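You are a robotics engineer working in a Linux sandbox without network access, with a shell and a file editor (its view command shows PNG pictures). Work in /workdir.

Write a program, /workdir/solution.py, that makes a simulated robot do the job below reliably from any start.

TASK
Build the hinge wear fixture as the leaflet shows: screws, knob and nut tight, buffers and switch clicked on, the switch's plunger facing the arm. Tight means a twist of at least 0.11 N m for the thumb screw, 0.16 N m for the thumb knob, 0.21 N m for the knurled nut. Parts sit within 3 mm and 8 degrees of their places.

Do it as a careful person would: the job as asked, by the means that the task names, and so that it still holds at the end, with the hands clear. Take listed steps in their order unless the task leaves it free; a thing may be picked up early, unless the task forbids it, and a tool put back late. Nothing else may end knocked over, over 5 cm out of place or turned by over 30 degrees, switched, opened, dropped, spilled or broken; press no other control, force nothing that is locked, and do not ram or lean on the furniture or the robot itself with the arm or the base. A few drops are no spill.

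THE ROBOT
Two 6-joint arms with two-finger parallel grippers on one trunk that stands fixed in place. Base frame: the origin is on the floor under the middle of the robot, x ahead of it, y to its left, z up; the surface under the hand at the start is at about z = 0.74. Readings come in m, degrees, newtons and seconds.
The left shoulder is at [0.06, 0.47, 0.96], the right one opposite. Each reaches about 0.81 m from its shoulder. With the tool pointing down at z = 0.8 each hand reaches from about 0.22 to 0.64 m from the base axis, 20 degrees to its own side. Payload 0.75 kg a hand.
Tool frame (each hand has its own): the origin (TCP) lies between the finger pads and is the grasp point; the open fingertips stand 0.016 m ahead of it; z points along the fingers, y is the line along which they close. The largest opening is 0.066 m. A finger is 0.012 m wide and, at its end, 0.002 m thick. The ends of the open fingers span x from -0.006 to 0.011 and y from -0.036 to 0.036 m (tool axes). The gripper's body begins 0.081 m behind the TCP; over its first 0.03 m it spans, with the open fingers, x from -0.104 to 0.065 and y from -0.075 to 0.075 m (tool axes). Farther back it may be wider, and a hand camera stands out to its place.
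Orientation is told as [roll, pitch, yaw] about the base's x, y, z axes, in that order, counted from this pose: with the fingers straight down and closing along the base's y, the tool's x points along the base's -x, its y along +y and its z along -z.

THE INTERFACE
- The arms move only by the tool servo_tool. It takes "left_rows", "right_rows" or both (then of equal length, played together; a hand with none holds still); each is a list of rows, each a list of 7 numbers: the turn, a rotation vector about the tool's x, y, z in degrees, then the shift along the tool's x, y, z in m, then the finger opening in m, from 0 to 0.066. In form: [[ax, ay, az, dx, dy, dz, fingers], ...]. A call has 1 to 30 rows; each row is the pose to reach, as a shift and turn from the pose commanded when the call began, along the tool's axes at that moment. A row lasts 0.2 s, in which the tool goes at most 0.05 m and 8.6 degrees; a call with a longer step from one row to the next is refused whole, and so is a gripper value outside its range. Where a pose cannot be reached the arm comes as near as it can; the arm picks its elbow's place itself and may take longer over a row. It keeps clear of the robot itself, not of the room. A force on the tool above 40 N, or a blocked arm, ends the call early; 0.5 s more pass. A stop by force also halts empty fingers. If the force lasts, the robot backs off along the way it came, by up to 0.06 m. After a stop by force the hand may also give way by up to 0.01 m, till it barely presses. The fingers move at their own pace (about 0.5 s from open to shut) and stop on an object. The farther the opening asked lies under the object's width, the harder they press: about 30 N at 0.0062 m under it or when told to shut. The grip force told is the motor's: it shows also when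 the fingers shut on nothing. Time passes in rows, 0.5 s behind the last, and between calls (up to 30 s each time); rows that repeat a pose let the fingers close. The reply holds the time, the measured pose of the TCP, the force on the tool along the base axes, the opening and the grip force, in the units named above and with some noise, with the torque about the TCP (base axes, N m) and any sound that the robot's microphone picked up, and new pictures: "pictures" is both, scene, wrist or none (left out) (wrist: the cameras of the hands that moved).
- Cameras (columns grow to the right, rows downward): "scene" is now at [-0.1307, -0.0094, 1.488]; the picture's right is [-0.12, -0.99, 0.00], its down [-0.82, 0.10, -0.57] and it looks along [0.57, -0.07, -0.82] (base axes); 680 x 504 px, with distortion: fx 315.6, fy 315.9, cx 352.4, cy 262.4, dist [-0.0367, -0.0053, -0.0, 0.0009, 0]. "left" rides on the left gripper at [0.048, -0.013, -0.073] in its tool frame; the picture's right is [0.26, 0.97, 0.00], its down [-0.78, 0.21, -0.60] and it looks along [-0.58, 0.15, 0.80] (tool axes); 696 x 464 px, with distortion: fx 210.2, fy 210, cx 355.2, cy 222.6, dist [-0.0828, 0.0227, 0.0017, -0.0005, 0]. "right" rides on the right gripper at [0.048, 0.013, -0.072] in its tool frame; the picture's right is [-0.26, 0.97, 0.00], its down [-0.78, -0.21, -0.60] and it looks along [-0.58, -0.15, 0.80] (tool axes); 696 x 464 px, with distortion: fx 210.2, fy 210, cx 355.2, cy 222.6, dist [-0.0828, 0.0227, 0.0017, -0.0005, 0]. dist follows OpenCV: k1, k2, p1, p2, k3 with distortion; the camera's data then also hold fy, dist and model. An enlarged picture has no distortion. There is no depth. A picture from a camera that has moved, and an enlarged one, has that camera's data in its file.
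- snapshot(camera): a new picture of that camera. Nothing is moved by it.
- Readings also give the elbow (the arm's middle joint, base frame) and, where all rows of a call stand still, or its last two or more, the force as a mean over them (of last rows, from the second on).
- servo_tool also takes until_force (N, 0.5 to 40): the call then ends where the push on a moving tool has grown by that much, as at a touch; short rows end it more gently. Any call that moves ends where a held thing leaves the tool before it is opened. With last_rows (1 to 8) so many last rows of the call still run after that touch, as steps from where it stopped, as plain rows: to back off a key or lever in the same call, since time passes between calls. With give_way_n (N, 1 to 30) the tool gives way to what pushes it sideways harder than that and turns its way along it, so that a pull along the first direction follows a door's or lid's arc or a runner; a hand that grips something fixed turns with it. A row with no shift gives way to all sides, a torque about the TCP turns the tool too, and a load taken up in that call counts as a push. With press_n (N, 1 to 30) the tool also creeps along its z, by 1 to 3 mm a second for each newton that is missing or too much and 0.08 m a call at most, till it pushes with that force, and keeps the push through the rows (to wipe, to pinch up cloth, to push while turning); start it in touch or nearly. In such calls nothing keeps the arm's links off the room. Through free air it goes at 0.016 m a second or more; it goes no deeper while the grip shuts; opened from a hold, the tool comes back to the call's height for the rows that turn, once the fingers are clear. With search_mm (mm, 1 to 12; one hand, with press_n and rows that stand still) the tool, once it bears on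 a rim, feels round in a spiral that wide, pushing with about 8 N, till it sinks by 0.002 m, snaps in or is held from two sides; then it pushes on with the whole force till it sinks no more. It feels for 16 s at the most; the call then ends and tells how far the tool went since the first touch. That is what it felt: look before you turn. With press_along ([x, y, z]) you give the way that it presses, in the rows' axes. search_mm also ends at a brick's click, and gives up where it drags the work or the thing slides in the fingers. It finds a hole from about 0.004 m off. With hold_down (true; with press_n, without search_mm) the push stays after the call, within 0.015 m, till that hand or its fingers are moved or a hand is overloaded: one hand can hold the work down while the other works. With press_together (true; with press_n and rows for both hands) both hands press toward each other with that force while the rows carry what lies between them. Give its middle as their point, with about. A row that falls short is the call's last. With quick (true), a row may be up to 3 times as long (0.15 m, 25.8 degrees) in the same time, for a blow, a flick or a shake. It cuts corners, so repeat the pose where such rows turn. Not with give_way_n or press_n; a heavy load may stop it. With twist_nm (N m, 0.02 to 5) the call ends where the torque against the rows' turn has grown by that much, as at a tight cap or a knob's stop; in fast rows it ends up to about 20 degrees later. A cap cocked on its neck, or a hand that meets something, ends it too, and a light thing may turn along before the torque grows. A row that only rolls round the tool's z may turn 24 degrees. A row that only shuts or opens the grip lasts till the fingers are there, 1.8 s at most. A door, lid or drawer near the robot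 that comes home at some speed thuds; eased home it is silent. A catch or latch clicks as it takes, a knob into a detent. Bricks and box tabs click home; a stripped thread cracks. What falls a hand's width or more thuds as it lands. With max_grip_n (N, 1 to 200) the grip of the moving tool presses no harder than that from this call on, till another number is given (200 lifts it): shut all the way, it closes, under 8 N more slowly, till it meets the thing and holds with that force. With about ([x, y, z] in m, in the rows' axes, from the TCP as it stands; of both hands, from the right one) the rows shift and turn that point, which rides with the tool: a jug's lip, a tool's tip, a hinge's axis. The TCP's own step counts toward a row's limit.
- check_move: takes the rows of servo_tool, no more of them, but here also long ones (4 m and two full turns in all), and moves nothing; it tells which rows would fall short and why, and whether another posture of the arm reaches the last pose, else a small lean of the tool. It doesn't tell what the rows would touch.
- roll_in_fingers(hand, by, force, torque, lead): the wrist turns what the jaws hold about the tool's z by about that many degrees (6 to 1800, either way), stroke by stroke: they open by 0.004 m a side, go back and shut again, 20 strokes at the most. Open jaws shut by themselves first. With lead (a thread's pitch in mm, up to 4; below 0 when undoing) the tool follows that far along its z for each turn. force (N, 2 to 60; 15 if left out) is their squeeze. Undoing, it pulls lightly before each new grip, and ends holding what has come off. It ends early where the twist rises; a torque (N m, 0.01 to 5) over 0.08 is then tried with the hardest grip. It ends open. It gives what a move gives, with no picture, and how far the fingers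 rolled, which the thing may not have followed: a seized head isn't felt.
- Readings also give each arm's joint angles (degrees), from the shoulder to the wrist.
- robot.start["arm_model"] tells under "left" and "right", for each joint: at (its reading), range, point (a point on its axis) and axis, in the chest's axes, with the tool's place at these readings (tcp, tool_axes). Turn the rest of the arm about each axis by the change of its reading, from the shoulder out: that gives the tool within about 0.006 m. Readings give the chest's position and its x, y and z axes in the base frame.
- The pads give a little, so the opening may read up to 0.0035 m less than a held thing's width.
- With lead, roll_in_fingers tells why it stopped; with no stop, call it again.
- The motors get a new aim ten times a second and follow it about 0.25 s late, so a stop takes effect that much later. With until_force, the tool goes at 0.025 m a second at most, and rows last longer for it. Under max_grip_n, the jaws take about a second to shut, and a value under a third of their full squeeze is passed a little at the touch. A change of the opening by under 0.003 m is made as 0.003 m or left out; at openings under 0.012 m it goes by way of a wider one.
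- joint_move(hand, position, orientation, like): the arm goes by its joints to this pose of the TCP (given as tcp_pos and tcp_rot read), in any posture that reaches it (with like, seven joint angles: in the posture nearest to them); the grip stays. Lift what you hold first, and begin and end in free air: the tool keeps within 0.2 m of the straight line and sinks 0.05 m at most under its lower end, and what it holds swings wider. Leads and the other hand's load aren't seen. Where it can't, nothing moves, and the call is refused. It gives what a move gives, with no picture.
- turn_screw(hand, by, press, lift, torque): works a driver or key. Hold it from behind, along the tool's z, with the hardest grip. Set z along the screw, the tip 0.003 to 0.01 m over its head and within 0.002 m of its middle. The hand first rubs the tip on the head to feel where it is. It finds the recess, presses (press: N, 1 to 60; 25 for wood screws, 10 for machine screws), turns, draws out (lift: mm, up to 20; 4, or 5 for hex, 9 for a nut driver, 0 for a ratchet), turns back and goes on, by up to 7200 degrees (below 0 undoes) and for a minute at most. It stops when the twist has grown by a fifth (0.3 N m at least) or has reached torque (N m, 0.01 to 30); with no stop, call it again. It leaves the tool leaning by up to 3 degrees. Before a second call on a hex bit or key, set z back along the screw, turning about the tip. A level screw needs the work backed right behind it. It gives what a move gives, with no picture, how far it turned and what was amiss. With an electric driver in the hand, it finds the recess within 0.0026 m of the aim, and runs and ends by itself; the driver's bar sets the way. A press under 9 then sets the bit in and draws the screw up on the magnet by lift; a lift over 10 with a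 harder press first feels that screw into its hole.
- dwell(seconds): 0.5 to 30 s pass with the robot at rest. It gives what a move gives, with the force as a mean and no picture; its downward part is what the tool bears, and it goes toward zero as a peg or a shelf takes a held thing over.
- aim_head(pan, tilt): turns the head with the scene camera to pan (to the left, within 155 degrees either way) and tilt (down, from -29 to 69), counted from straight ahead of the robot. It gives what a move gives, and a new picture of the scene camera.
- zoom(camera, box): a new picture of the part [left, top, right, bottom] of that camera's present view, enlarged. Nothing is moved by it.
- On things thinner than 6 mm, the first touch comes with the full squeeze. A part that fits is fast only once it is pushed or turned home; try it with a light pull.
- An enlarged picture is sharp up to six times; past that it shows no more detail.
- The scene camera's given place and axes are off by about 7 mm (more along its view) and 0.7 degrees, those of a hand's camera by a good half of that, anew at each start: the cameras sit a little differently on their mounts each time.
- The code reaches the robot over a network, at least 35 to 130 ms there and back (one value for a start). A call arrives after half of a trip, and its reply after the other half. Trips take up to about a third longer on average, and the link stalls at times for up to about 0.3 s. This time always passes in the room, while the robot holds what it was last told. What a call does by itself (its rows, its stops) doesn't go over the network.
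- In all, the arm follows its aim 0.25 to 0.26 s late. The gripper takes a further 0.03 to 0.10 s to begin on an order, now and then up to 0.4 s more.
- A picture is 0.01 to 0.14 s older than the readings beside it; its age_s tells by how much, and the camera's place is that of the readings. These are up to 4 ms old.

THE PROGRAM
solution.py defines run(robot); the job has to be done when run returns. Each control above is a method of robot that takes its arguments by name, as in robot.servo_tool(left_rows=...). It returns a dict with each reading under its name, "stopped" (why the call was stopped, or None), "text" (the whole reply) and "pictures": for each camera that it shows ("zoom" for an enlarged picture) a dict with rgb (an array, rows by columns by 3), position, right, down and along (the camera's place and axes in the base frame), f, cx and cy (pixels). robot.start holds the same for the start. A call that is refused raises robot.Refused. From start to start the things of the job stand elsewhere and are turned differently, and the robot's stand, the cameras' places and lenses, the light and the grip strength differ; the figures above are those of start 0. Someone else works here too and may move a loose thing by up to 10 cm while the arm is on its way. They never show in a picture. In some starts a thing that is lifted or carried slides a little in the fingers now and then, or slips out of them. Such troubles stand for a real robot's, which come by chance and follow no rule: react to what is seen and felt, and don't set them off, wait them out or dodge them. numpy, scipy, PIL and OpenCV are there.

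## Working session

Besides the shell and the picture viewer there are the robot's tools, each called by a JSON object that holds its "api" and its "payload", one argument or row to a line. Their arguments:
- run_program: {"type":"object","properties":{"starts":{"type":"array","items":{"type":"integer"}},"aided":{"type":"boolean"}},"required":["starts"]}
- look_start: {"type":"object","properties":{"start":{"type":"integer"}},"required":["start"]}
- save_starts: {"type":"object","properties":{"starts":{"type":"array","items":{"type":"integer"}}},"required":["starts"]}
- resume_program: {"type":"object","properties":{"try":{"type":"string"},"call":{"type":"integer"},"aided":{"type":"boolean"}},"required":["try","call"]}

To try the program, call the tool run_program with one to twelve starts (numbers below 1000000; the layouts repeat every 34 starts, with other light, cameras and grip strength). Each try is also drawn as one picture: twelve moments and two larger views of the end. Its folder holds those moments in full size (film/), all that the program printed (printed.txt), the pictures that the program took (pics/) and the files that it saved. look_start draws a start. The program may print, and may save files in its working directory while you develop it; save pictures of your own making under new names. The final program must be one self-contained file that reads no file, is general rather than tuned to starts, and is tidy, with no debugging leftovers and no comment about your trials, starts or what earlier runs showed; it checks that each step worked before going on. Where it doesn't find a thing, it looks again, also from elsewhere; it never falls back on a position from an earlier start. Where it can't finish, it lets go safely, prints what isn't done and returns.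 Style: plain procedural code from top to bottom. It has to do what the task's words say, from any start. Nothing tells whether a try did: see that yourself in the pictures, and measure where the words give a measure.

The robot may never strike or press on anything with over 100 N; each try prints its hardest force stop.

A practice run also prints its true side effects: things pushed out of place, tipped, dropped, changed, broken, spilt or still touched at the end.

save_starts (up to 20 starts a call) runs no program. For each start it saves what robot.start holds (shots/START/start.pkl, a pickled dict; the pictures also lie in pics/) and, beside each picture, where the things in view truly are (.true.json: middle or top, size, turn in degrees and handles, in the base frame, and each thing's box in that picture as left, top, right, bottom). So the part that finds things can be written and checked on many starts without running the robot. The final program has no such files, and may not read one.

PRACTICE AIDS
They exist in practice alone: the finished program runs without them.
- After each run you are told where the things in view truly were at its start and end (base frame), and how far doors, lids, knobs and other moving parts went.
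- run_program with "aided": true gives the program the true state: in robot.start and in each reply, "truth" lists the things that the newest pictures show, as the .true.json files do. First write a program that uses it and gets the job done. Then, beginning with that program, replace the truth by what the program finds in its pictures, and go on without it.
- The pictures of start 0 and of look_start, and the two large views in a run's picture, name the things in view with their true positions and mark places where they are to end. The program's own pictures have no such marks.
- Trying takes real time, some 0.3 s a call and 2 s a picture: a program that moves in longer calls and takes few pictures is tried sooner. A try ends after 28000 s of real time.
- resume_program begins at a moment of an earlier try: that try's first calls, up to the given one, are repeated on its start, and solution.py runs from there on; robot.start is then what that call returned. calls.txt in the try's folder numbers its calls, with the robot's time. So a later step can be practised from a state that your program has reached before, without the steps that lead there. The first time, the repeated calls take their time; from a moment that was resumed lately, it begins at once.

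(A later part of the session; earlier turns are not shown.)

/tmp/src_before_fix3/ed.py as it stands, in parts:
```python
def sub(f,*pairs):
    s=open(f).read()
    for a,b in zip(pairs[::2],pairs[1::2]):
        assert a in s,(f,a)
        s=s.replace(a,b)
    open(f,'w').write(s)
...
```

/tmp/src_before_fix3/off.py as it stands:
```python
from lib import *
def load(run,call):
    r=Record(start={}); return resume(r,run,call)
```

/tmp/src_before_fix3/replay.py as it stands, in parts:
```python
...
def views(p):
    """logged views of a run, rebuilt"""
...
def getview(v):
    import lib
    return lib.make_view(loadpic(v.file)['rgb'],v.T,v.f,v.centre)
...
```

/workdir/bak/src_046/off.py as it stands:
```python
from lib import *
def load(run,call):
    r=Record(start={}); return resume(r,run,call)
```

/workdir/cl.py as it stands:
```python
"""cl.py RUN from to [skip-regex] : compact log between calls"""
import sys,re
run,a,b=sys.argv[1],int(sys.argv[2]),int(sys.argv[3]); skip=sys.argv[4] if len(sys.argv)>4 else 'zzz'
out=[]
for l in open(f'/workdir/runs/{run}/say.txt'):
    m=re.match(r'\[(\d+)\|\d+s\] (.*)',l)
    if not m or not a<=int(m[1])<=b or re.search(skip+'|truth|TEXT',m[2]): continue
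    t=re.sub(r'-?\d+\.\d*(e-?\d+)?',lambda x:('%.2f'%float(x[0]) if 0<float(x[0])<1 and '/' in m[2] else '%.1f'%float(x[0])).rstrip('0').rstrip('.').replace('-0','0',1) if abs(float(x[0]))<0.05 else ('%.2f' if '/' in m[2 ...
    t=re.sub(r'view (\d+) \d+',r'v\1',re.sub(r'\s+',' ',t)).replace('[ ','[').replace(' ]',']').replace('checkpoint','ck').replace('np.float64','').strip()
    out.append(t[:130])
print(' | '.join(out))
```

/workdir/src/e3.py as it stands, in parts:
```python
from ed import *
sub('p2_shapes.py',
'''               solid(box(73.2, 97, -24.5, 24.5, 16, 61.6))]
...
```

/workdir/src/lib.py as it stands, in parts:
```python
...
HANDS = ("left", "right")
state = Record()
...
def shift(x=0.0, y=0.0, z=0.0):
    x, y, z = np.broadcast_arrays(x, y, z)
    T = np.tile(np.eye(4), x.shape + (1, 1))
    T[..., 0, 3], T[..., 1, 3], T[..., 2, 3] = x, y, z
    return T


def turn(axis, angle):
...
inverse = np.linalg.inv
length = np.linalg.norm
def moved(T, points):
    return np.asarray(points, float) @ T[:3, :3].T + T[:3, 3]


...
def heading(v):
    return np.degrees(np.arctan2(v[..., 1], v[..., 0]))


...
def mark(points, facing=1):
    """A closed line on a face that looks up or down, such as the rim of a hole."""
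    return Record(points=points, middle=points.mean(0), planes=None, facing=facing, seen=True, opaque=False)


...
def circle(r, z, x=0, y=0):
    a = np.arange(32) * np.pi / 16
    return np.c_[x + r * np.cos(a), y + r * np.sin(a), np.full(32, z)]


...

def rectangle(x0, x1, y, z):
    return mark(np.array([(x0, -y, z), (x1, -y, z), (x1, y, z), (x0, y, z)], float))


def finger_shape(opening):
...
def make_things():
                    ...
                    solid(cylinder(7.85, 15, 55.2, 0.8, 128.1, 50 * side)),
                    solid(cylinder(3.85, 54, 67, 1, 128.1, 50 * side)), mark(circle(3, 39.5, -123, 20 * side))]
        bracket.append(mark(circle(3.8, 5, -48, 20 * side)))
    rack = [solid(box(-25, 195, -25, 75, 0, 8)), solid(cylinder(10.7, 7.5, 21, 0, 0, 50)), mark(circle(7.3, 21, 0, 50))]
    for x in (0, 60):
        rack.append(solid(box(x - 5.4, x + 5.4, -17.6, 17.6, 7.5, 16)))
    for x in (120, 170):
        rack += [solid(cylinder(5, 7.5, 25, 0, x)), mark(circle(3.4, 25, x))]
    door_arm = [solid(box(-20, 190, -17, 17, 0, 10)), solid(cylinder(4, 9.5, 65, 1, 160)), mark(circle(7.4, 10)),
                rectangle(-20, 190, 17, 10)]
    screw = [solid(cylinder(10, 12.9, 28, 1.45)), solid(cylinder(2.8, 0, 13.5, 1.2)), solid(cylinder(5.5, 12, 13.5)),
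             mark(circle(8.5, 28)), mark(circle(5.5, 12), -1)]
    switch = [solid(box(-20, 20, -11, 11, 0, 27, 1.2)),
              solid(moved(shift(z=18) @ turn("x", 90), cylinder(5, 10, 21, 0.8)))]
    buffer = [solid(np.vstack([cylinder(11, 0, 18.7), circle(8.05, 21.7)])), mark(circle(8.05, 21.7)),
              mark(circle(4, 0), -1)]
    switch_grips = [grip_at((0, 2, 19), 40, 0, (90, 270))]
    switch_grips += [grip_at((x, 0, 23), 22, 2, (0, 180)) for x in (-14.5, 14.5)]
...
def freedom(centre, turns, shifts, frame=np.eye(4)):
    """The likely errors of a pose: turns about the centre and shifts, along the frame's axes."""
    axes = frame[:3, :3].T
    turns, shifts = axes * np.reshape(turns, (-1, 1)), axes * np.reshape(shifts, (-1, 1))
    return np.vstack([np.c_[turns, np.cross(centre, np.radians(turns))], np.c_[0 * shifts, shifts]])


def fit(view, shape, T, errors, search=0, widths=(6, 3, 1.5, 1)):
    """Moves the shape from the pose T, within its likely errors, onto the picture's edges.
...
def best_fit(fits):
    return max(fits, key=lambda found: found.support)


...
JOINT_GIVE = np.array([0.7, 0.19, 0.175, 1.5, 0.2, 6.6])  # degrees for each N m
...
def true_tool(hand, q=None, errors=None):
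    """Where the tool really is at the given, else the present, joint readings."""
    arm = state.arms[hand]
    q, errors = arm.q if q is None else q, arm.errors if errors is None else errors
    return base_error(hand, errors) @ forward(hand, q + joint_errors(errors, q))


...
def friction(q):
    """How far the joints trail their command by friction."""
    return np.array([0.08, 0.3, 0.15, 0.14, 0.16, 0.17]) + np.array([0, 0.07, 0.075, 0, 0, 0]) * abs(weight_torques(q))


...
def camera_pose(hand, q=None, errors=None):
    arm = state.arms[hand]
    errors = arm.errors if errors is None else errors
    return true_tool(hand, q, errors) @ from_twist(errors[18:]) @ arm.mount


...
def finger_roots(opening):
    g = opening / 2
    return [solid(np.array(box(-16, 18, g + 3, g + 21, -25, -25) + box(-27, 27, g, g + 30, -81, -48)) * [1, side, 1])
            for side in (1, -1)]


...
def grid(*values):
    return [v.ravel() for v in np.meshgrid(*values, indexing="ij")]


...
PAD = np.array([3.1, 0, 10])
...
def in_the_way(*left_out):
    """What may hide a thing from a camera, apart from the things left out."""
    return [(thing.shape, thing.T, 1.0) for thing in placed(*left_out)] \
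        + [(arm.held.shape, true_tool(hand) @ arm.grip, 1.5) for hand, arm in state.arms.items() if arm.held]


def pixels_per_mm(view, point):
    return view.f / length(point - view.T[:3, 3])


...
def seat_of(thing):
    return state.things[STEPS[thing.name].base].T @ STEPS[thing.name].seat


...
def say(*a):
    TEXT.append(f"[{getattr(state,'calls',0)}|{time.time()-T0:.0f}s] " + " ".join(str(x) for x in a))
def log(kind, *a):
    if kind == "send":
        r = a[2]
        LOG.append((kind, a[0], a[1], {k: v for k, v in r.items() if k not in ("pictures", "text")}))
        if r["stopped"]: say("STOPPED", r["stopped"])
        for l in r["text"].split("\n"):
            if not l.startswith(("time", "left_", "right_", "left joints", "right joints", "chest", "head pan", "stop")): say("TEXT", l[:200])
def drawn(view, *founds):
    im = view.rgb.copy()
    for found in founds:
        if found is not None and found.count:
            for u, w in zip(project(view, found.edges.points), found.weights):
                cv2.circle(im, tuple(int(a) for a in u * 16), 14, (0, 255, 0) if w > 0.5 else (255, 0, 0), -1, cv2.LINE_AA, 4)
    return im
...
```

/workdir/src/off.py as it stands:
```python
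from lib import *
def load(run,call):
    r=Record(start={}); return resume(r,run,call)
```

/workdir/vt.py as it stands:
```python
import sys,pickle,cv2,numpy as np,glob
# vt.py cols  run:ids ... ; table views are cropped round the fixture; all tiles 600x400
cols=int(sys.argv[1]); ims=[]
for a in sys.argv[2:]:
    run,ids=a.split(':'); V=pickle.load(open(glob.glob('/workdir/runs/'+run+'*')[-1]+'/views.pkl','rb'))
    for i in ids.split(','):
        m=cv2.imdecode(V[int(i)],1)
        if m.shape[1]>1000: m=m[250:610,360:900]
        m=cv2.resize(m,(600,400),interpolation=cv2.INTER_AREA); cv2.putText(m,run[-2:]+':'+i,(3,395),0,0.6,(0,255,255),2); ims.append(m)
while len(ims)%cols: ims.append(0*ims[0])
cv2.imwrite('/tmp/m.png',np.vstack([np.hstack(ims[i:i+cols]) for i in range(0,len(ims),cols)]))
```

```bash
cd /workdir/src; cat > t.py <<'EOF'
import pickle, numpy as np, sys
from lib import *
import off
np.set_printoptions(precision=2, suppress=True, linewidth=220)
off.load("046_start58",1372)
L = [e for e in pickle.load(open("/workdir/runs/046_start58/log.pkl","rb")) if e[0]=="send"]
seat = seat_of(state.things["nut"])
k=[i for i,e in enumerate(L) if e[3]["stopped"] and "left the tool" in e[3]["stopped"]][0]
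for e in L[k-34:k+2]:
    r=e[3]
    if "left" in e[1]:
        c,q=e[1]["left"]
        T=true_tool("left",q)
        print(round(r["time"]), "cmd-q",(c-q), "q6 %.1f"%q[5], "pad",moved(inverse(seat)@T,PAD), "gap %.1f"%(r["left_finger_gap"]*1000), "f",r["left_finger_force"], "F",r["left_force"],"T",r["left_wrist_torque"][2], "tw %.2f"%((c-q-friction(q))[5]/JOINT_GIVE[5]))
EOF
python t.py
```

```text
2360 cmd-q [-0.08 -1.19 -0.13 -0.04 -0.26 -0.12] q6 -149.9 pad [ 1.5   2.03 15.7 ] gap 35.2 f 0.1 F [-8.0, 8.2, -1.4] T -0.03 tw -0.04
2361 cmd-q [-0.07 -2.   -0.16 -0.08 -0.29  0.3 ] q6 -149.7 pad [ 2.68  0.96 28.6 ] gap 35.2 f 0.0 F [-0.1, 1.6, -2.7] T -0.02 tw 0.02
2364 cmd-q [ 0.02 -0.23 -0.47 -0.02  0.17 -0.1 ] q6 -149.3 pad [ 1.62  0.01 11.72] gap 35.2 f 0.0 F [0.4, -1.1, 3.1] T 0.0 tw -0.04
2365 cmd-q [-0.01 -1.53 -0.35  0.    0.03 -0.01] q6 -149.3 pad [ 1.7   0.28 10.84] gap 35.2 f 0.1 F [5.3, -4.6, -0.8] T 0.0 tw -0.03
2366 cmd-q [-0.03 -1.41 -1.11 -0.03  0.78  0.09] q6 -149.4 pad [1.33 0.26 8.08] gap 26.2 f 30.8 F [12.4, -12.6, 0.1] T 0.0 tw -0.01
2369 cmd-q [ -0.11  -1.55  -0.93  -0.01   0.22 185.16] q6 -69.8 pad [-1.74 -3.97  7.66] gap 26.2 f 31.6 F [-11.1, 11.5, 0.3] T -0.2 tw 28.03
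2371 cmd-q [ 0.   -1.4   0.05  0.05 -0.61  0.05] q6 -69.8 pad [-1.75 -4.24 10.17] gap 35.2 f 0.0 F [-7.3, 9.2, -2.3] T -0.01 tw -0.02
2373 cmd-q [ 0.01 -2.77  0.17 -0.   -0.52 -0.01] q6 -69.8 pad [-0.97 -3.59 26.39] gap 35.2 f 0.3 F [4.6, -4.8, -4.6] T -0.01 tw -0.03
2375 cmd-q [ 0.   -2.38  0.05  0.12 -0.28 -0.48] q6 -149.5 pad [ 1.42  0.58 29.71] gap 35.2 f 0.1 F [13.7, -13.7, -0.3] T -0.04 tw -0.10
2376 cmd-q [-0.14 -0.57 -0.09  0.12 -0.08 -0.03] q6 -149.5 pad [ 1.29  1.07 26.65] gap 35.2 f 0.1 F [-1.9, 2.0, 1.8] T 0.04 tw -0.03
2378 cmd-q [-0.07 -0.2  -0.8  -0.05  0.48 -0.03] q6 -149.5 pad [ 1.02  0.29 10.24] gap 35.2 f 0.0 F [2.9, -2.8, 4.5] T 0.0 tw -0.03
2379 cmd-q [-0.12 -0.56 -1.05 -0.    0.29 -0.12] q6 -149.5 pad [ 1.57  0.43 17.6 ] gap 35.2 f 0.0 F [-4.9, 4.0, 0.5] T -0.05 tw -0.04
2381 cmd-q [-0.11 -0.65 -0.52  0.08  0.17 -0.14] q6 -149.5 pad [ 1.29  0.2  10.95] gap 35.2 f 0.2 F [4.6, -3.9, 3.1] T 0.0 tw -0.05
2382 cmd-q [-0.01 -1.4  -0.71  0.01  0.44 -0.  ] q6 -149.5 pad [1.55 0.54 9.57] gap 35.2 f 0.1 F [11.4, -11.6, 1.1] T 0.04 tw -0.03
2383 cmd-q [-0.03 -1.4  -0.61 -0.04  0.25 -0.01] q6 -149.5 pad [ 1.08  0.66 10.07] gap 26.6 f 31.2 F [-8.6, 9.0, -1.9] T 0.02 tw -0.03
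2384 cmd-q [-0.09 -1.4  -0.6   0.1   0.26  2.2 ] q6 -147.7 pad [ 1.14  0.66 10.09] gap 26.6 f 30.5 F [-1.5, -0.1, 0.7] T 0.37 tw 0.31
2385 cmd-q [-0.09 -1.41 -0.53 -0.11  0.13  0.41] q6 -145.9 pad [ 0.45  0.98 10.38] gap 35.5 f 0.1 F [-1.8, 3.1, -2.5] T 0.06 tw 0.04
2387 cmd-q [ 0.02 -2.8   0.59  0.03 -0.9  -0.25] q6 -145.7 pad [ 1.49  1.71 28.57] gap 35.5 f 0.0 F [1.5, -2.2, -4.3] T -0.03 tw -0.06
2388 cmd-q [-0.02 -2.05 -0.53  0.11  0.15 -0.3 ] q6 -149.7 pad [ 1.76  2.29 30.16] gap 35.5 f 0.1 F [14.3, -14.3, -1.2] T -0.03 tw -0.07
2390 cmd-q [-0.16 -0.41 -0.76  0.02  0.2   0.17] q6 -149.5 pad [-0.56 -0.94 22.49] gap 35.5 f 0.1 F [-10.9, 11.6, -1.2] T 0.0 tw -0.00
2391 cmd-q [-0.14 -1.04  1.03 -0.01 -0.96 -0.06] q6 -149.5 pad [ 1.4   1.27 11.51] gap 35.5 f 0.1 F [2.9, -2.1, 3.1] T 0.02 tw -0.04
2393 cmd-q [-0.18 -1.99 -0.75  0.06  0.33 -0.23] q6 -149.5 pad [ 0.23 -0.92 18.92] gap 35.5 f 0.1 F [13.7, -13.0, -2.3] T -0.02 tw -0.06
2395 cmd-q [-0.14 -0.25 -0.31  0.16  0.04 -0.19] q6 -149.5 pad [ 1.55  0.06 12.53] gap 35.5 f 0.1 F [3.3, -1.2, 2.9] T -0.02 tw -0.05
2396 cmd-q [ 0.01 -1.4  -0.54  0.    0.24  0.  ] q6 -149.5 pad [ 1.87  0.32 11.98] gap 35.5 f 0.0 F [11.8, -11.9, 0.6] T 0.01 tw -0.03
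2397 cmd-q [-0.05 -1.4  -0.41 -0.05 -0.04  0.08] q6 -149.6 pad [ 1.04  0.49 12.66] gap 26.6 f 30.7 F [-9.2, 8.9, -2.3] T 0.02 tw -0.01
2398 cmd-q [-0.05 -1.23 -0.77 -0.01  0.46  2.08] q6 -147.6 pad [ 1.56  0.75 12.46] gap 26.6 f 30.8 F [-8.9, 7.7, -2.9] T 0.32 tw 0.29
2399 cmd-q [ 0.06 -1.23 -0.65 -0.01  0.34  0.98] q6 -142.5 pad [ 2.48 -0.23 13.11] gap 26.2 f 30.6 F [-8.7, 7.8, -2.1] T 0.2 tw 0.12
2400 cmd-q [ 0.16 -1.24 -0.6  -0.03  0.31  1.33] q6 -138.9 pad [ 3.18 -1.03 13.23] gap 25.9 f 30.6 F [-8.8, 7.3, -0.9] T 0.23 tw 0.18
2401 cmd-q [ 0.2  -1.34 -0.5   0.04  0.32  2.  ] q6 -135.5 pad [ 3.88 -1.5  12.82] gap 25.6 f 31.7 F [-8.8, 7.0, -1.3] T 0.26 tw 0.28
2402 cmd-q [ 0.21 -1.33 -0.45  0.21  0.35  2.05] q6 -131.6 pad [ 4.65 -1.99 13.21] gap 25.6 f 31.0 F [0.8, -2.5, -0.6] T 0.32 tw 0.28
2403 cmd-q [ 0.28 -1.34 -0.4   0.35  0.42  0.93] q6 -126.4 pad [ 5.81 -2.85 13.36] gap 25.0 f 31.0 F [0.1, -2.3, 0.4] T 0.19 tw 0.11
2404 cmd-q [ 0.42 -1.39 -0.05  0.34 -0.   -0.11] q6 -121.4 pad [ 6.55 -4.15 14.67] gap 23.7 f 31.2 F [-3.3, 1.3, -5.5] T -0.01 tw -0.04
2405 cmd-q [ 0.53 -1.36 -0.24  0.24  0.33  0.5 ] q6 -118.0 pad [ 7.43 -4.55 14.  ] gap 23.0 f 30.7 F [2.1, -4.2, -4.0] T 0.07 tw 0.05
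2406 cmd-q [ 0.65 -1.38 -0.19  0.31  0.28  0.66] q6 -114.2 pad [ 8.34 -5.79 14.08] gap 22.1 f 31.3 F [-6.6, 3.6, -6.1] T 0.08 tw 0.07
2408 cmd-q [ 1.25 -1.36  0.13  0.4  -0.17  0.01] q6 -109.5 pad [ 12.44 -10.84  15.95] gap 0.0 f 24.2 F [3.7, -3.6, 1.8] T 0.02 tw -0.02
2409 cmd-q [-0.04 -1.28 -0.74  0.05  0.26 -0.02] q6 -109.5 pad [ 12.7  -10.34  15.73] gap 0.0 f 24.3 F [11.0, -11.4, 0.4] T -0.02 tw -0.03
```

```bash
cd /workdir; python vt.py 3 046_start57:89,97,98 046_start64:96,97,99,103,109,111; python cl.py 046_start57 720 1000 "settle|down" | cut -c1-2500; echo; python cl.py 046_start64 600 800 "settle|down" | cut -c1-3000
```

```text
ck on bearing 723 | v84 seat fixture 0.99/406 | fixture [-0.1 -0.5 0.2] [0 0 0] | v85 check bearing 0.98/161 | check bearing [0 -0.2 0 -0.6 -1.0 -2.6] | ck put bearing 728 | ck mounted bearing 728 | route door arm left final tilt 0 0 grip [90.0 0 8.0] costs [0 0 0] | v86 spot door arm 0.98/415 | spot [-0.8 0.3 0.3] [0 0 0.1] at [320.6 60.8 32.8] 0 | v87 spot door arm 1.00/383 | spot [-0.1 -0.9 -0.1] [0 0 0] at [320.5 59.9 32.7] 0 | v88 hold door arm 1.00/303 | hold gap 33.7 turn [0 -0.5 -0.1] shift [-0.1 0.1 0] | ck fetched door arm 738 | lookout 40 14 from vertical 50.0 cost 14.5 | STOPPED stopped in row 19 (left hand): the held thing left the tool; the commanded pose is now the measured one | SETBACK stopped in row 19 (left hand): the held thing left the tool; the commanded pose is now the measured one | ck setback 740 | view 89 table; missing [] weak [] odd [('door arm', 20, 18)] | goal [0 0 -90.0 460.0 150.0 0] 6.1 now [0 0 -92.2 461.7 150.8 0] 6.0 | v90 seat fixture 0.93/539 | fixture [0.2 -0.3 -0.2] [0.1 -0.1 0.1] | v91 check door arm 0.20/508 | check door arm [-0.3 -0.8 -0.8 -0.6 2.4 7.5] | v92 seat fixture 0.94/524 | fixture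 [-0.2 0 -0.1] [0.1 0 -0.1] | v93 check door arm 0.22/506 | check door arm [-0.3 -0.7 -0.8 -0.4 2.7 7.9] | v94 seat fixture 0.99/203 | fixture [0.1 -0.1 -0.1] [0 0 0] | v95 check door arm 0.34/218 | check door arm [0.2 -0.2 0.6 0.1 0.8 2.6] | view 96 table; missing [] weak [] odd [('door arm', 19, 18)] | route door arm left [320.0 -25.0 0] tilt 19.0 0 grip [160.0 0 48.0] costs [2.4 0.4 7.2] | v97 spot door arm 0.75/375 | spot [-11.3 -3.5 10.5] [5.8 0 0.7] at [432.6 95.8 57.2] 25.0 | v98 spot door arm 0.75/410 | spot [0.2 -3.6 1.9] [3.0 -0.7 0] at [432.8 92.2 59.0] 28.0 | SETBACK the door arm is not in the fingers | ck setback 794 | view 99 table; missing [] weak [('door arm', (1.1))] odd [('door arm', 19, 18)] | goal [0 0 -90.0 460.0 150.0 0] 6.1 now [0 0 -92.2 461.7 150.8 0] 6.0 | v100 seat fixture 0.94/449 | fixture [0.1 -0.1 -0.1] [0 -0.1 0] | v101 check door arm 0.22/519 | check door arm [-1.4 -1.2 0.2 -0.4 3.9 11.9] | v102 seat fixture 0.89/218 | fixture [-0.2 0 0.1] [0.1 0.1 0] | v103 check door arm 0.18/537 | check door arm [-0.7 -0.1 0.3 -0.1 -0.9 1.6] | v104 seat fixture 0.98/258 | fixture [0.1 0.1 -0.2] [0 0 0] | v105 check door arm 0.39/275 | check door arm [-0.6 -0.7 0.2 -1.5 1.3 20.5] | view 106 table; missing [] weak [('door arm', (1.1))] odd [('door arm', 19, 18)] | route door arm left [320.0 -45.0 0] tilt 19.0 0 

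ck on bearing 609 | v91 seat fixture 0.96/406 | fixture [0.1 0.1 0.3] [-0.1 -0.1 0.1] | v92 check bearing 0.99/164 | check bearing [-0.1 -0.3 0 -0.5 -0.7 -1.4] | ck put bearing 614 | ck mounted bearing 614 | route door arm left final tilt 0 0 grip [90.0 0 8.0] costs [0 0.2 0] | v93 spot door arm 0.99/429 | spot [-1.3 -0.3 1.0] [0 0 0] at [621.4 319.0 33.5] 0 | v94 spot door arm 0.98/404 | spot [-0.1 0.1 -0.1] [0 0 0] at [621.3 319.1 33.4] 0 | v95 hold door arm 0.99/319 | hold gap 33.6 turn [0 -0.3 0] shift [-0.7 0 -0.4] | ck fetched door arm 626 | lookout 40 14 from vertical 50.0 cost 15.8 | STOPPED stopped in row 22 (left hand): the held thing left the tool; the commanded pose is now the measured one | SETBACK stopped in row 22 (left hand): the held thing left the tool; the commanded pose is now the measured one | ck setback 628 | view 96 table; missing [] weak [] odd [] | goal [0 0 -90.0 400.0 30.0 0] 0.1 now [0 0 -92.6 402.5 35.3 0] 0.2 | route door arm left final tilt 15.0 15.0 grip [90.0 0 8.0] costs [0.5 0.5 0] | v97 spot door arm 0.60/341 | SETBACK the door arm is not where it was | ck setback 645 | view 98 table; missing [] weak [] odd [] | goal [0 0 -90.0 400.0 30.0 0] 0.1 now [0 0 -92.6 402.5 35.3 0] 0.2 | route door arm left final tilt 0 0 grip [90.0 0 8.0] costs [0.2 1.1 0] | v99 spot door arm 0.64/405 | spot [35.0 2.2 -10.0] [-6.0 27.8 -5.1] at [429.8 268.0 65.5] 28.0 | route door arm left final tilt 28.0 0 grip [90.0 0 8.0] costs [5.9 0.2 0] | v100 spot door arm 0.65/326 | spot [2.7 -26.2 -2.6] [15.4 -5.5 -1.8] at [432.5 241.8 62.8] 25.0 | route door arm left final tilt 25.0 0 grip [90.0 0 8.0] costs [5.0 0.5 0] | v101 spot door arm 0.74/354 | spot [7.9 8.4 0.7] [-9.8 15.5 3.1] at [440.4 250.1 63.5] 38.0 | route door arm left [366.4 642.5 0] tilt 23.0 15.0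 grip [160.0 0 48.0] costs [2.4 0.2 8.4] | v102 spot door arm 0.82/470 | spot [-15.2 1.7 -18.4] [-4.1 -23.4 1.0] at [425.2 251.8 45.1] 15.0 | route door arm left final tilt 21.0 10.0 grip [90.0 0 8.0] costs [2.0 1.6 0] | v103 spot door arm 0.78/390 | spot [1.2 0.7 -1.2] [2.5 2.4 -0.7] at [426.4 252.6 43.9] 17.0 | v104 spot door arm 0.80/374 | spot [-2.0 -0.4 3.1] [-2.0 -8.4 0.7] at [424.4 252.2 47.0] 9.0 | STOPPED stopped in row 6 (left hand): the held thing left the tool; the commanded pose is now the measured one | SETBACK stopped in row 6 (left hand): the held thing left the tool; the commanded pose is now the measured one | ck setback 681 | view 105 table; missing [] weak [] odd [] | goal [0 0 -90.0 400.0 30.0 0] 0.1 now [0 0 -92.6 402.5 35.3 0] 0.2 | route door arm left final tilt 0 0 grip [90.0 0 8.0] costs [0.6 0.2 0] | v106 spot door arm 0.65/361 | spot [17.4 -32.3 15.9] [0 0 -2.7] at [411.9 233.9 91.4] 0 | v107 spot door arm 0.77/366 | spot [3.5 -8.2 -7.5] [0 0 -0.7] at [415.4 225.7 83.9] 0 | SETBACK the door arm is not in the fingers | ck setback 703 | view 108 table; missing [] weak [] odd [] | goal [0 0 -90.0 400.0 30.0 0] 0.1 now [0 0 -92.6 402.5 35.3 0] 0.2 | route do
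```

View /tmp/m.png

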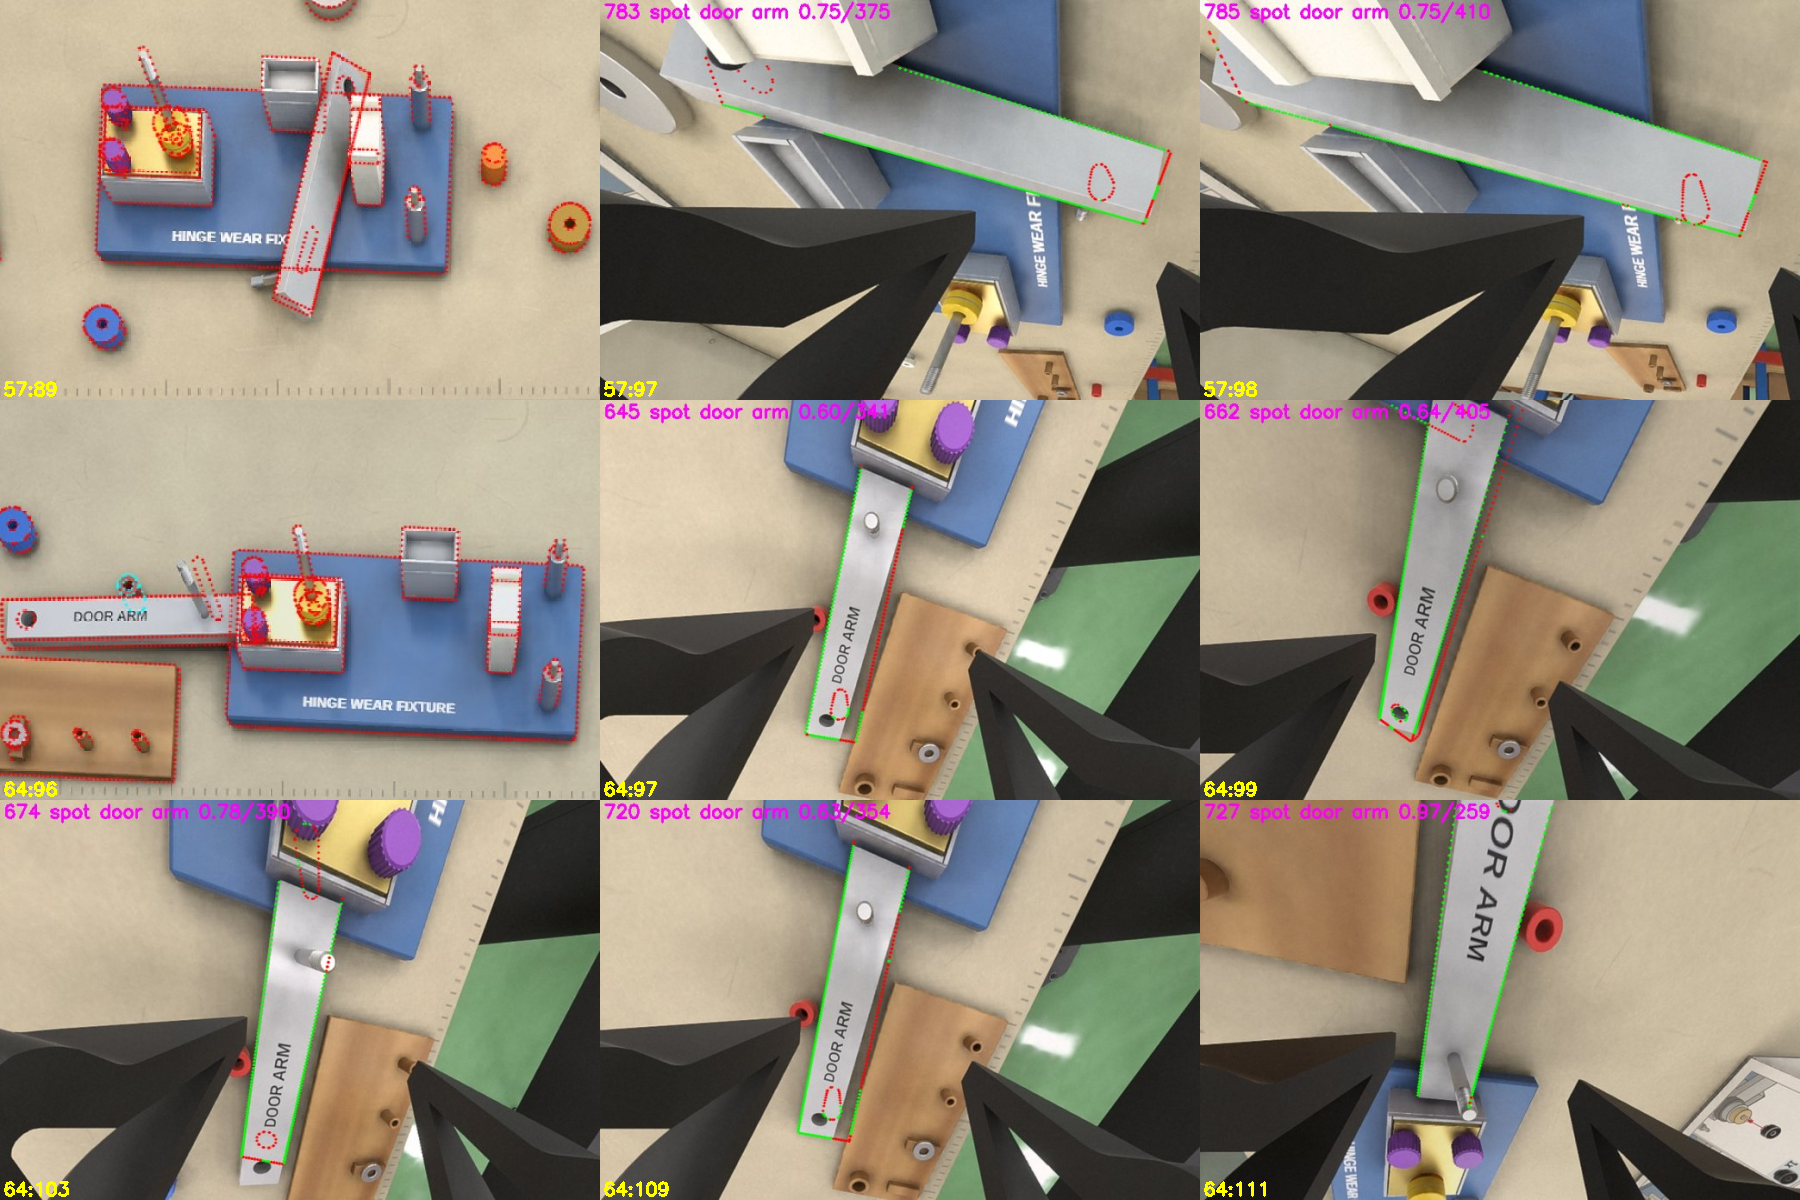

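```bash
cd /workdir/src; cat replay.py tv.py ed.py build.py; sed -n '/^def show(/,$p' lib.py | head -90
```

```text
import pickle, glob, json, os, sys
import numpy as np
from PIL import Image
def loadpic(f):
    f=f[:-4]; d=json.load(open(f+'.json')); d={k:(np.array(v) if isinstance(v,list) else v) for k,v in d.items()}
    d['rgb']=np.array(Image.open(f+'.png').convert('RGB')); return d
def rundir(p): return sorted(glob.glob('/workdir/runs/'+p+'*'))[-1]
def views(p):
    """logged views of a run, rebuilt"""
    import lib
    d=rundir(p); L=pickle.load(open(d+'/log.pkl','rb')); out=[]
    fs=sorted(glob.glob(d+'/pics/*zoom.png'),key=lambda f:int(os.path.basename(f).split('_')[0]))
    Z=[int(x.split()[0]) for x in open(d+'/calls.txt') if x.split()[3:4]==['zoom']]
    for l in L:
        if l[0]=='view':
            c=fs[:len(fs)-sum(z>l[2] for z in Z)]
            out.append(lib.Record(name=l[1],call=l[2],file=c[-1],T=l[3],f=l[4],centre=l[5],found=l[6],arms=l[7]))
    return out
def getview(v):
    import lib
    return lib.make_view(loadpic(v.file)['rgb'],v.T,v.f,v.centre)
def refine(items,model,P,keys,rounds=(3,2,1.5,1.2,1,1),prior=2.0):
    """items: list of [view,T,errors]"""
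    import lib
    P=dict(P)
    for s in rounds:
        m=model(P); D=[]
        for k in keys:
            m2=model(dict(P,**{k:P[k]+0.01})); D.append([(b.points-a.points)/0.01 for a,b in zip(m,m2)])
        H=np.eye(len(keys))/prior**2; g=np.zeros(len(keys)); rs=[]; F=[]
        for it in items:
            f=lib.fit(it[0],m,it[1],it[2],0,(s*1.5,s)); F.append(f)
            if not f.count: continue
            k,ia,ib=f.raw[:,6:9].astype(int).T; fr=f.raw[:,9:10]; gg=f.edges.slopes@f.T[:3,:3]
            A=np.zeros((len(k),len(keys)))
            for j in range(len(keys)):
                for kk in np.unique(k):
                    q=k==kk; d=D[j][kk]; A[q,j]=((d[ia[q]]*(1-fr[q])+d[ib[q]]*fr[q])*gg[q]).sum(1)
            W=f.weights/(4*s*s); J=f.J
            Hp=(J*W[:,None]).T@J+np.eye(J.shape[1]); C=(A*W[:,None]).T@J
            H+=(A*W[:,None]).T@A-C@np.linalg.solve(Hp,C.T); g+=(A*W[:,None]).T@f.r; rs.append(f.r[f.weights>0.5])
        d=np.linalg.solve(H,g)
        for k,x in zip(keys,d): P[k]=round(float(P[k]+x),2)
    sd=np.sqrt(np.diag(np.linalg.inv(H)))
    print('rms',np.concatenate(rs).std().round(3),' '.join(f'{k}={P[k]}({s:.2f})' for k,s in zip(keys,sd)))
    return P,F
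"""offline: the k-th top view of a run"""
from off import *
import replay, glob, os
def topview(run,k=0):
    d=f'/workdir/runs/{run}/pics/'
    fs=sorted(glob.glob(d+'*.png'),key=lambda f:int(os.path.basename(f).split('_')[0]))
    i=[i for i,f in enumerate(fs) if f.endswith('scene.png') and '/000_' not in f][k]
    p=replay.loadpic(fs[i]); Z=iter(fs[i+1:i+9])
    state.robot=Record(zoom=lambda **k:{"pictures":{"zoom":replay.loadpic(next(Z))}})
    return top_view(make_view(p["rgb"],told_pose(p),p["f"],(p["cx"],p["cy"])),"scene")
def fresh():
    state.things=make_things(); state.fixture=state.things['fixture']; state.report=[]
def painted(numbers):
    pal=np.array([(220,210,180),(120,115,100),(200,200,255),(0,0,0),(30,60,140),(60,100,255),(0,150,0),(220,190,90),(255,255,0),(230,170,0),(160,110,60),(170,80,30),(255,130,0),(255,0,0),(160,0,200),(255,255,255),(0,255,255),(255,0,255)],np.uint8)
    return pal[numbers]
def sub(f,*pairs):
    s=open(f).read()
    for a,b in zip(pairs[::2],pairs[1::2]):
        assert a in s,(f,a)
        s=s.replace(a,b)
    open(f,'w').write(s)
def between(f,a,b,new):
    s=open(f).read(); i=s.index(a); j=s.index(b,i) if b else len(s); open(f,'w').write(s[:i]+new+s[j:])
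import sys, glob, re, os
os.chdir('/workdir/src')
final = len(sys.argv) > 1 and sys.argv[1] == 'final'
files = sorted(glob.glob('p[0-9]*.py'))
text = ''.join(open(f).read() for f in files)
if final:
    text = ''.join(re.sub(r'#F ', '', l) for l in text.splitlines(True) if not l.rstrip().endswith('#D'))
    open('/workdir/solution.py', 'w').write(text.rstrip() + '\n')
else:
    text += '\n\n' + open('debug.py').read()
    open('/workdir/src/lib.py', 'w').write(text)
    if len(sys.argv) > 1:
        text = text.replace('def run(robot):', 'def whole(robot):') + open(sys.argv[1]).read() + '''

def run(robot):
    try:
        experiment(Counted(robot))
    except Exception:
        import traceback; say(traceback.format_exc()); print(traceback.format_exc()[-600:])
    finally:
        say("end"); dump()
'''
        open('/workdir/solution.py', 'w').write(text)
def show(name, view, *founds):
    im = drawn(view, *founds)
    text = f"{getattr(state,'calls',0)} {name} " + " ".join(f"{f.support:.2f}/{f.count}" for f in founds if f is not None)
    cv2.putText(im, text, (4, 20), 0, 0.7, (255, 0, 255), 2)
    state.shown += 1
    VIEWS[state.shown] = cv2.imencode(".jpg", im[..., ::-1], [1, 85])[1]
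    say("view", state.shown, text)
    LOG.append(("view", name, state.calls, view.T, view.f, view.centre, [f and f.T for f in founds], {h: (a.q, a.gap) for h, a in state.arms.items()}))
class Counted:
    def __init__(self, robot):
        self.robot, self.start, self.Refused = robot, robot.start, robot.Refused
        state.calls = getattr(state, "calls", 0)
    def __getattr__(self, name):
        def call(**k):
            r = getattr(self.robot, name)(**k)
            state.calls += 1
            if "truth" in r and r["truth"]: state.truth = r["truth"]
            return r
        return call
def checkpoint(name):
    keep = {k: v for k, v in vars(state).items() if k not in ("robot", "reply", "raw", "room", "report", "truth")}
    keep["surroundings"] = cv2.imencode(".png", np.uint16(state.surroundings))[1]; keep["spare"] = cv2.imencode(".png", np.uint8(np.minimum(state.spare, 99)))[1]
    keep["arms"] = {h: Record(**{**vars(a), "lens": Record(rgb=np.zeros(a.lens.rgb.shape[:2] + (0,)), f=a.lens.f, centre=a.lens.centre, T=a.lens.T)}) for h, a in state.arms.items()}
    pickle.dump(keep, open(f"ck_{state.calls}.pkl", "wb"))
    say("checkpoint", name, state.calls)
    if name.startswith("mounted") and getattr(state, "truth", None): say("truth", [(t["name"][:12], [round(1000 * z - 740) for z in t["foot_top_z"]], round(1000 * t["centre"][2] - 740), t["tilt"]) for t in state.truth if t["foot_top_z"][0] > 0.77])
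    dump()
def restore(robot, path):
    vars(state).update(pickle.load(open(path, "rb")))
    state.robot = robot; state.setbacks = 0; state.chance = getattr(state, "chance", np.random.default_rng(0))
    state.surroundings = np.float32(cv2.imdecode(state.surroundings, -1)); state.spare = np.float32(cv2.imdecode(state.spare, -1))
    if "left_tcp_pos" in robot.start: take_readings(robot.start)
def dump():
    pickle.dump(VIEWS, open("views.pkl", "wb"))
    pickle.dump(LOG, open("log.pkl", "wb")); open("say.txt", "w").write("\n".join(TEXT) + "\n")
def truth_pose(name, k=0):
    t = [t for t in state.truth if t["name"] == name][k]
    return shift(t["centre"][0] * 1000, t["centre"][1] * 1000, t["foot_top_z"][0] * 1000 - 740) @ turn("z", t["yaw"])


NAMES = {"hinge fixture": "fixture", "pin bracket": "bracket", "thrust bearing": "bearing", "flanged bush": "bush", "spacer sleeve": "sleeve",
         "black load disc": "black disc", "silver load disc": "silver disc", "gold load disc": "gold disc", "thumb knob": "knob", "knurled nut": "nut", "count switch": "switch"}
def truth_things(truth):
    out = {}
    for t in truth:
        name = NAMES.get(t["name"], t["name"])
        if name == "thumb screw": name = "second screw" if "first screw" in out else "first screw"
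        if name not in state.things: continue
        th = state.things[name]
        T = shift(t["centre"][0] * 1000, t["centre"][1] * 1000, t["centre"][2] * 1000 - 740) @ turn("z", t["yaw"]) @ turn("y", t["tilt"]) @ shift(*-th.middle)
        if t["tilt"] == 0: T[2, 3] = t["foot_top_z"][0] * 1000 - 740
        out[name] = T
    return out
def scene_look(name, point, half=120):
    p = state.robot.snapshot(camera="scene")["pictures"]["scene"] if not hasattr(state, "scene") else None
    if p: state.scene = make_view(p["rgb"], told_pose(p), p["f"], (p["cx"], p["cy"]))
    c = project(state.scene, np.array(point, float)); r = half * pixels_per_mm(state.scene, point)
    show(name, zoomed("scene", [c[0] - r, c[1] - r * .74, c[0] + r, c[1] + r * .74]))
def tell(r):
    say("  ->", r["stopped"], "|", " / ".join(l for l in r["text"].split("\n") if not any(k in l for k in ("_tcp", "angles", "elbow", "chest", "head pan")) and not l.startswith(state.quiet))[:700])
    return r
state.quiet = "right"
def resume(robot, run, call):
    import glob
    restore(robot, glob.glob(f"/workdir/runs/{run}{'' if '_' in run else '_*'}/ck_{call}.pkl")[0]); state.shown = 0
    fresh = make_things()
    for n, t in state.things.items():
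        for k, v in vars(fresh[n]).items():
            if k not in ("T", "base", "guesses", "fast"): setattr(t, k, v)
    return state.things
def show_table(v):
    im = v.rgb.copy()
    for t in placed():
        M = inverse(v.T) @ t.T
        for u in project(v, moved(t.T, outline(t.shape, inverse(M)[:3, 3], 3 / v.f)[0])): cv2.circle(im, tuple(int(a) for a in u * 16), 10, (255, 0, 0) if t.name != 'sleeve' else (0, 255, 255), -1, cv2.LINE_AA, 4)
    state.shown += 1
    VIEWS[state.shown] = cv2.imencode(".jpg", im[..., ::-1], [1, 88])[1]
    R = dict(state.report)
    say("view", state.shown, "table; missing", [t.name for t in state.things.values() if t.T is None], "weak", [(t.name, R[t.name][0, 0].round(2)) for t in placed() if not t.base and t.name in R and len(R[t.name]) and R[t.name][0, 0] < 1.3], "odd", [(t.name, round(float(lean(t.T))), round(float(t.T[2, 3]))) for t in placed() if not t.base and (abs(lean(t.T) - 90 * (not t.stands)) > 5)])
```

```bash
cd /workdir; for d in runs/0[34]*; do grep -h "spot door arm" $d/say.txt 2>/dev/null | awk -v d=$(basename $d) '{split($NF,a,"/"); if (a[1]<0.93) printf "%s:%s(%s) ", d, $3, a[1]} END {print ""}' ; done | grep -v '^$' | sed -E 's/ [0-9]+_start[0-9]+:/ /g'; ls runs/046_start57/ck* runs/046_start64/ck* | sed 's/.*start//' | tr '\n' ' '
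```

```text
036_start0:24(0.35) 
036_start9:24(0.55) 
037_start6:24(0.57) 
038_start15:81(0.48) 
038_start9:94(0.88) 96(0.90) 
039_start52:24(0.73) 25(0.74) 
040_start75:24(0.60) 25(0.57) 
044_start27:92(0.53) 
045_start20:1(0.80) 
046_start55:30(0.92) 
046_start57:97(0.75) 98(0.75) 107(0.75) 108(0.76) 132(0.67) 133(0.51) 142(0.82) 143(0.86) 144(0.81) 167(0.50) 185(0.89) 
046_start64:97(0.60) 99(0.64) 100(0.65) 101(0.74) 102(0.82) 103(0.78) 104(0.80) 106(0.65) 107(0.77) 109(0.63) 110(0.82) 131(0.70) 133(0.50) 142(0.65) 
57/ck_1037.pkl 57/ck_1169.pkl 57/ck_1302.pkl 57/ck_133.pkl 57/ck_173.pkl 57/ck_176.pkl 57/ck_207.pkl 57/ck_225.pkl 57/ck_230.pkl 57/ck_242.pkl 57/ck_260.pkl 57/ck_265.pkl 57/ck_380.pkl 57/ck_394.pkl 57/ck_409.pkl 57/ck_414.pkl 57/ck_646.pkl 57/ck_658.pkl 57/ck_678.pkl 57/ck_683.pkl 57/ck_693.pkl 57/ck_723.pkl 57/ck_728.pkl 57/ck_738.pkl 57/ck_74.pkl 57/ck_740.pkl 57/ck_794.pkl 57/ck_84.pkl 57/ck_842.pkl 57/ck_976.pkl 64/ck_153.pkl 64/ck_197.pkl 64/ck_207.pkl 64/ck_221.pkl 64/ck_226.pkl 64/ck_236.pkl 64/ck_247.pkl 64/ck_252.pkl 64/ck_370.pkl 64/ck_407.pkl 64/ck_419.pkl 64/ck_424.pkl 64/ck_538.pkl 64/ck_548.pkl 64/ck_570.pkl 64/ck_575.pkl 64/ck_589.pkl 64/ck_609.pkl 64/ck_614.pkl 64/ck_626.pkl 64/ck_628.pkl 64/ck_645.pkl 64/ck_681.pkl 64/ck_703.pkl 64/ck_734.pkl 64/ck_757.pkl 64/ck_775.pkl 64/ck_80.pkl 64/ck_840.pkl 64/ck_889.pkl 
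```

```bash
cd /workdir/src; python - <<'EOF'
from ed import *
sub("p2_shapes.py", '''def rectangle(x0, x1, y, z):
    return mark(np.array([(x0, -y, z), (x1, -y, z), (x1, y, z), (x0, y, z)], float))''', '''def rectangle(x0, x1, y, z, facing=1):
    return mark(np.array([(x0, -y, z), (x1, -y, z), (x1, y, z), (x0, y, z)], float), facing)''',
'''mark(circle(7.4, 10)),
                rectangle(-20, 190, 17, 10)]''', '''mark(circle(7.4, 10)),
                mark(circle(7.4, 0), -1), rectangle(-20, 190, 17, 10), rectangle(-20, 190, 17, 0, -1)]''')
EOF
python build.py; cat > da.py <<'EOF'
import pickle, numpy as np, sys, glob, time, re
from lib import *
import off, replay
np.set_printoptions(precision=1, suppress=True, linewidth=220)
def cases(spec):
    for s in spec:
        run,ks=s.split(":")
        V=replay.views(run)
        txt=open(f"/workdir/runs/{run}/say.txt").read()
        for k in ks.split(","):
            call=int(re.search(r"view %s (\d+) spot"%k,txt)[1])
            v=[v for v in V if v.call==call and v.name.startswith("spot")][0]
            cks=sorted(int(f.split("ck_")[1][:-4]) for f in glob.glob(f"/workdir/runs/{run}/ck_*.pkl"))
            ck=min([c for c in cks if c>=call] or [cks[-1]])
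            off.load(run,ck)
            for h in HANDS: state.arms[h].q, state.arms[h].gap = v.arms[h]; state.arms[h].held=None
            hand=min(HANDS,key=lambda h:length(camera_pose(h)[:3,3]-v.T[:3,3]))
            view=replay.getview(v); th=state.things["door arm"]; th.T=v.found[0]; th.base=None
            view.blockers.append((finger_shape(state.arms[hand].gap) + finger_roots(state.arms[hand].gap), true_tool(hand), 1.5))
            view.blockers+=in_the_way(th)
            yield run[-2:]+":"+k, view, th
def sheet(ims,cols):
    ims=[cv2.resize(i,(600,400)) for i in ims]; ims+= [0*ims[0]]*(-len(ims)%cols)
    cv2.imwrite("/tmp/m.png",np.vstack([np.hstack(ims[i:i+cols]) for i in range(0,len(ims),cols)])[...,::-1])
def desc(T):
    return "mid %s yaw %.0f pitch %.0f roll %.0f"%(moved(T,(85,0,5)),*Rotation.from_matrix(T[:3,:3]).as_euler("ZYX",degrees=True))
EOF
cat > t.py <<'EOF'
from da import *
def fit_fallen(view, th):
    pivot = th.solids[0].middle
    middle = moved(th.T, pivot)
    level = shift(*middle) @ turn("z", heading(th.T[:3, 0]))
    bar = [th.shape[0], *th.shape[4:]]
    rises, pitches, rolls = grid((-25, 0, 25), (-16, 0, 16), range(0, 180, 30))
    errors = freedom(middle, (10, 8, 4), (10, 10, 12), level)
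    reach = int(35 * pixels_per_mm(view, middle))
    fits = [fit(view, bar, T, errors, reach, (16, 12, 8, 8, 6, 4, 3, 2, 1.5, 1))
            for T in shift(z=rises) @ level @ turn("y", pitches) @ turn("x", rolls) @ shift(*-pivot)]
    fits.sort(key=lambda f:-f.support)
    print(np.array([100*f.support for f in fits[:12]]).round())
    flips = shift(*pivot) @ turn("z", [0, 0, 180, 180]) @ turn("x", [0, 180, 0, 180]) @ shift(*-pivot)
    out = [fit(view, th.shape, f.T @ flip, errors, 0, (6, 4, 3, 2, 1.5, 1)) for f in fits[:6] for flip in flips]
    print(np.array([100*f.support for f in out]).round())
    return best_fit(out)
ims=[]
for name,view,th in cases(["046_start57:97,108,132,142,143,185","046_start64:97,99,103,106,109,131"]):
    t=time.time(); f=fit_fallen(view,th)
    print(name,"%.2f/%d"%(f.support,f.count),desc(f.T),"%.1fs"%(time.time()-t))
    im=drawn(view,f); cv2.putText(im,name+" %.2f"%f.support,(4,20),0,0.7,(255,0,255),2); ims.append(im)
sheet(ims,3)
EOF
python t.py
```

```text
[85. 85. 85. 84. 84. 84. 84. 84. 84. 84. 83. 83.]
[83. 70. 78. 80. 82. 70. 79. 80. 83. 75. 77. 75. 82. 75. 76. 76. 83. 75. 76. 75. 83. 75. 76. 76.]
57:97 0.83/388 mid [435.9 105.2  34.3] yaw 167 pitch -1 roll 121 6.7s
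[88. 88. 88. 88. 88. 88. 88. 88. 88. 88. 88. 88.]
[88. 80. 81. 81. 88. 79. 81. 81. 88. 79. 81. 81. 88. 79. 81. 81. 88. 79. 81. 81. 88. 79. 81. 81.]
57:108 0.88/367 mid [435.5 104.5  35.6] yaw 166 pitch 0 roll 137 6.5s
[100. 100. 100. 100.  97.  97.  94.  93.  92.  91.  89.  85.]
[ 96. 100.  75. 100.  92.  92.  67.  90. 100.  79. 100. 100. 100.  75. 100. 100.  72.  97.  92.  92.  72.  97.  92.  92.]
57:132 1.00/31 mid [432.4 121.9  -4.1] yaw -11 pitch -16 roll -91 3.3s
[94. 94. 94. 94. 94. 94. 94. 94. 94. 94. 94. 94.]
[93. 83. 87. 80. 93. 83. 87. 80. 93. 83. 87. 80. 93. 83. 87. 80. 93. 83. 87. 80. 93. 83. 87. 80.]
57:142 0.93/437 mid [435.2 104.7  36.5] yaw 166 pitch 0 roll 137 7.8s
[95. 94. 94. 93. 93. 93. 93. 93. 93. 93. 92. 90.]
[93. 86. 86. 85. 93. 86. 86. 85. 93. 86. 86. 85. 93. 86. 86. 84. 93. 86. 86. 84. 93. 86. 86. 84.]
57:143 0.93/341 mid [435.6 103.9  35.7] yaw 167 pitch -0 roll 132 6.3s
[100. 100. 100.  97.  96.  96.  91.  90.  90.  90.  86.  86.]
[ 73. 100. 100. 100.  51. 100. 100. 100. 100. 100.  57. 100.  52.  96.  89.  92.  52.  96.  89.  92.  52.  95.  89.  92.]
57:185 1.00/53 mid [421.5 113.2  18.4] yaw -18 pitch 15 roll 178 3.6s
[100. 100. 100. 100.  99.  99.  99.  99.  99.  99.  99.  98.]
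[ 87.  95.  99. 100.  87.  95.  99. 100.  87.  95.  99. 100.  87.  95.  99. 100.  87.  95.  99. 100.  87.  95.  99. 100.]
64:97 1.00/376 mid [420.1 282.9  15.1] yaw -92 pitch -5 roll 179 6.4s
[100. 100. 100.  99.  99.  99.  99.  99.  99.  99.  99.  99.]
[ 98. 100.  85.  94.  94. 100.  85.  94. 100.  94.  94.  85. 100.  94.  94.  85. 100.  94.  94.  85.  98. 100.  85.  94.]
64:99 1.00/394 mid [420.1 283.   15.1] yaw -92 pitch -5 roll 179 7.1s
[98. 97. 92. 92. 92. 92. 92. 92. 91. 90. 88. 88.]
[97. 98. 86. 92. 97. 97. 92. 86. 97. 85. 86. 79. 89. 98. 86. 86. 89. 97. 86. 86. 90. 98. 86. 86.]
64:103 0.98/414 mid [420.2 283.1  14.9] yaw -92 pitch -5 roll 177 6.7s
[100. 100. 100.  99.  99.  96.  95.  95.  95.  95.  95.  95.]
[ 94. 100.  85.  94.  94. 100.  85.  94.  94. 100.  85.  94.  94. 100.  85.  94.  98. 100.  85.  94.  89. 100.  85.  94.]
64:106 1.00/394 mid [419.9 283.3  15. ] yaw -92 pitch -5 roll 179 6.6s
[99. 99. 99. 99. 99. 99. 98. 98. 95. 95. 95. 94.]
[ 87.  94.  96. 100.  87.  94.  97. 100.  87.  94.  96. 100.  86.  94. 100. 100.  85.  94.  93. 100.  86.  94. 100. 100.]
64:109 1.00/391 mid [418.1 283.6  15.4] yaw -93 pitch -5 roll 179 6.4s
[93. 93. 93. 93. 93. 92. 84. 83. 83. 82. 82. 82.]
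[94. 94. 92. 84. 93. 94. 92. 84. 94. 94. 84. 92. 94. 94. 84. 92. 94. 94. 84. 92. 94. 94. 84. 92.]
64:131 0.94/305 mid [399.1 -12.3  60. ] yaw 88 pitch 21 roll 1 5.0s
```

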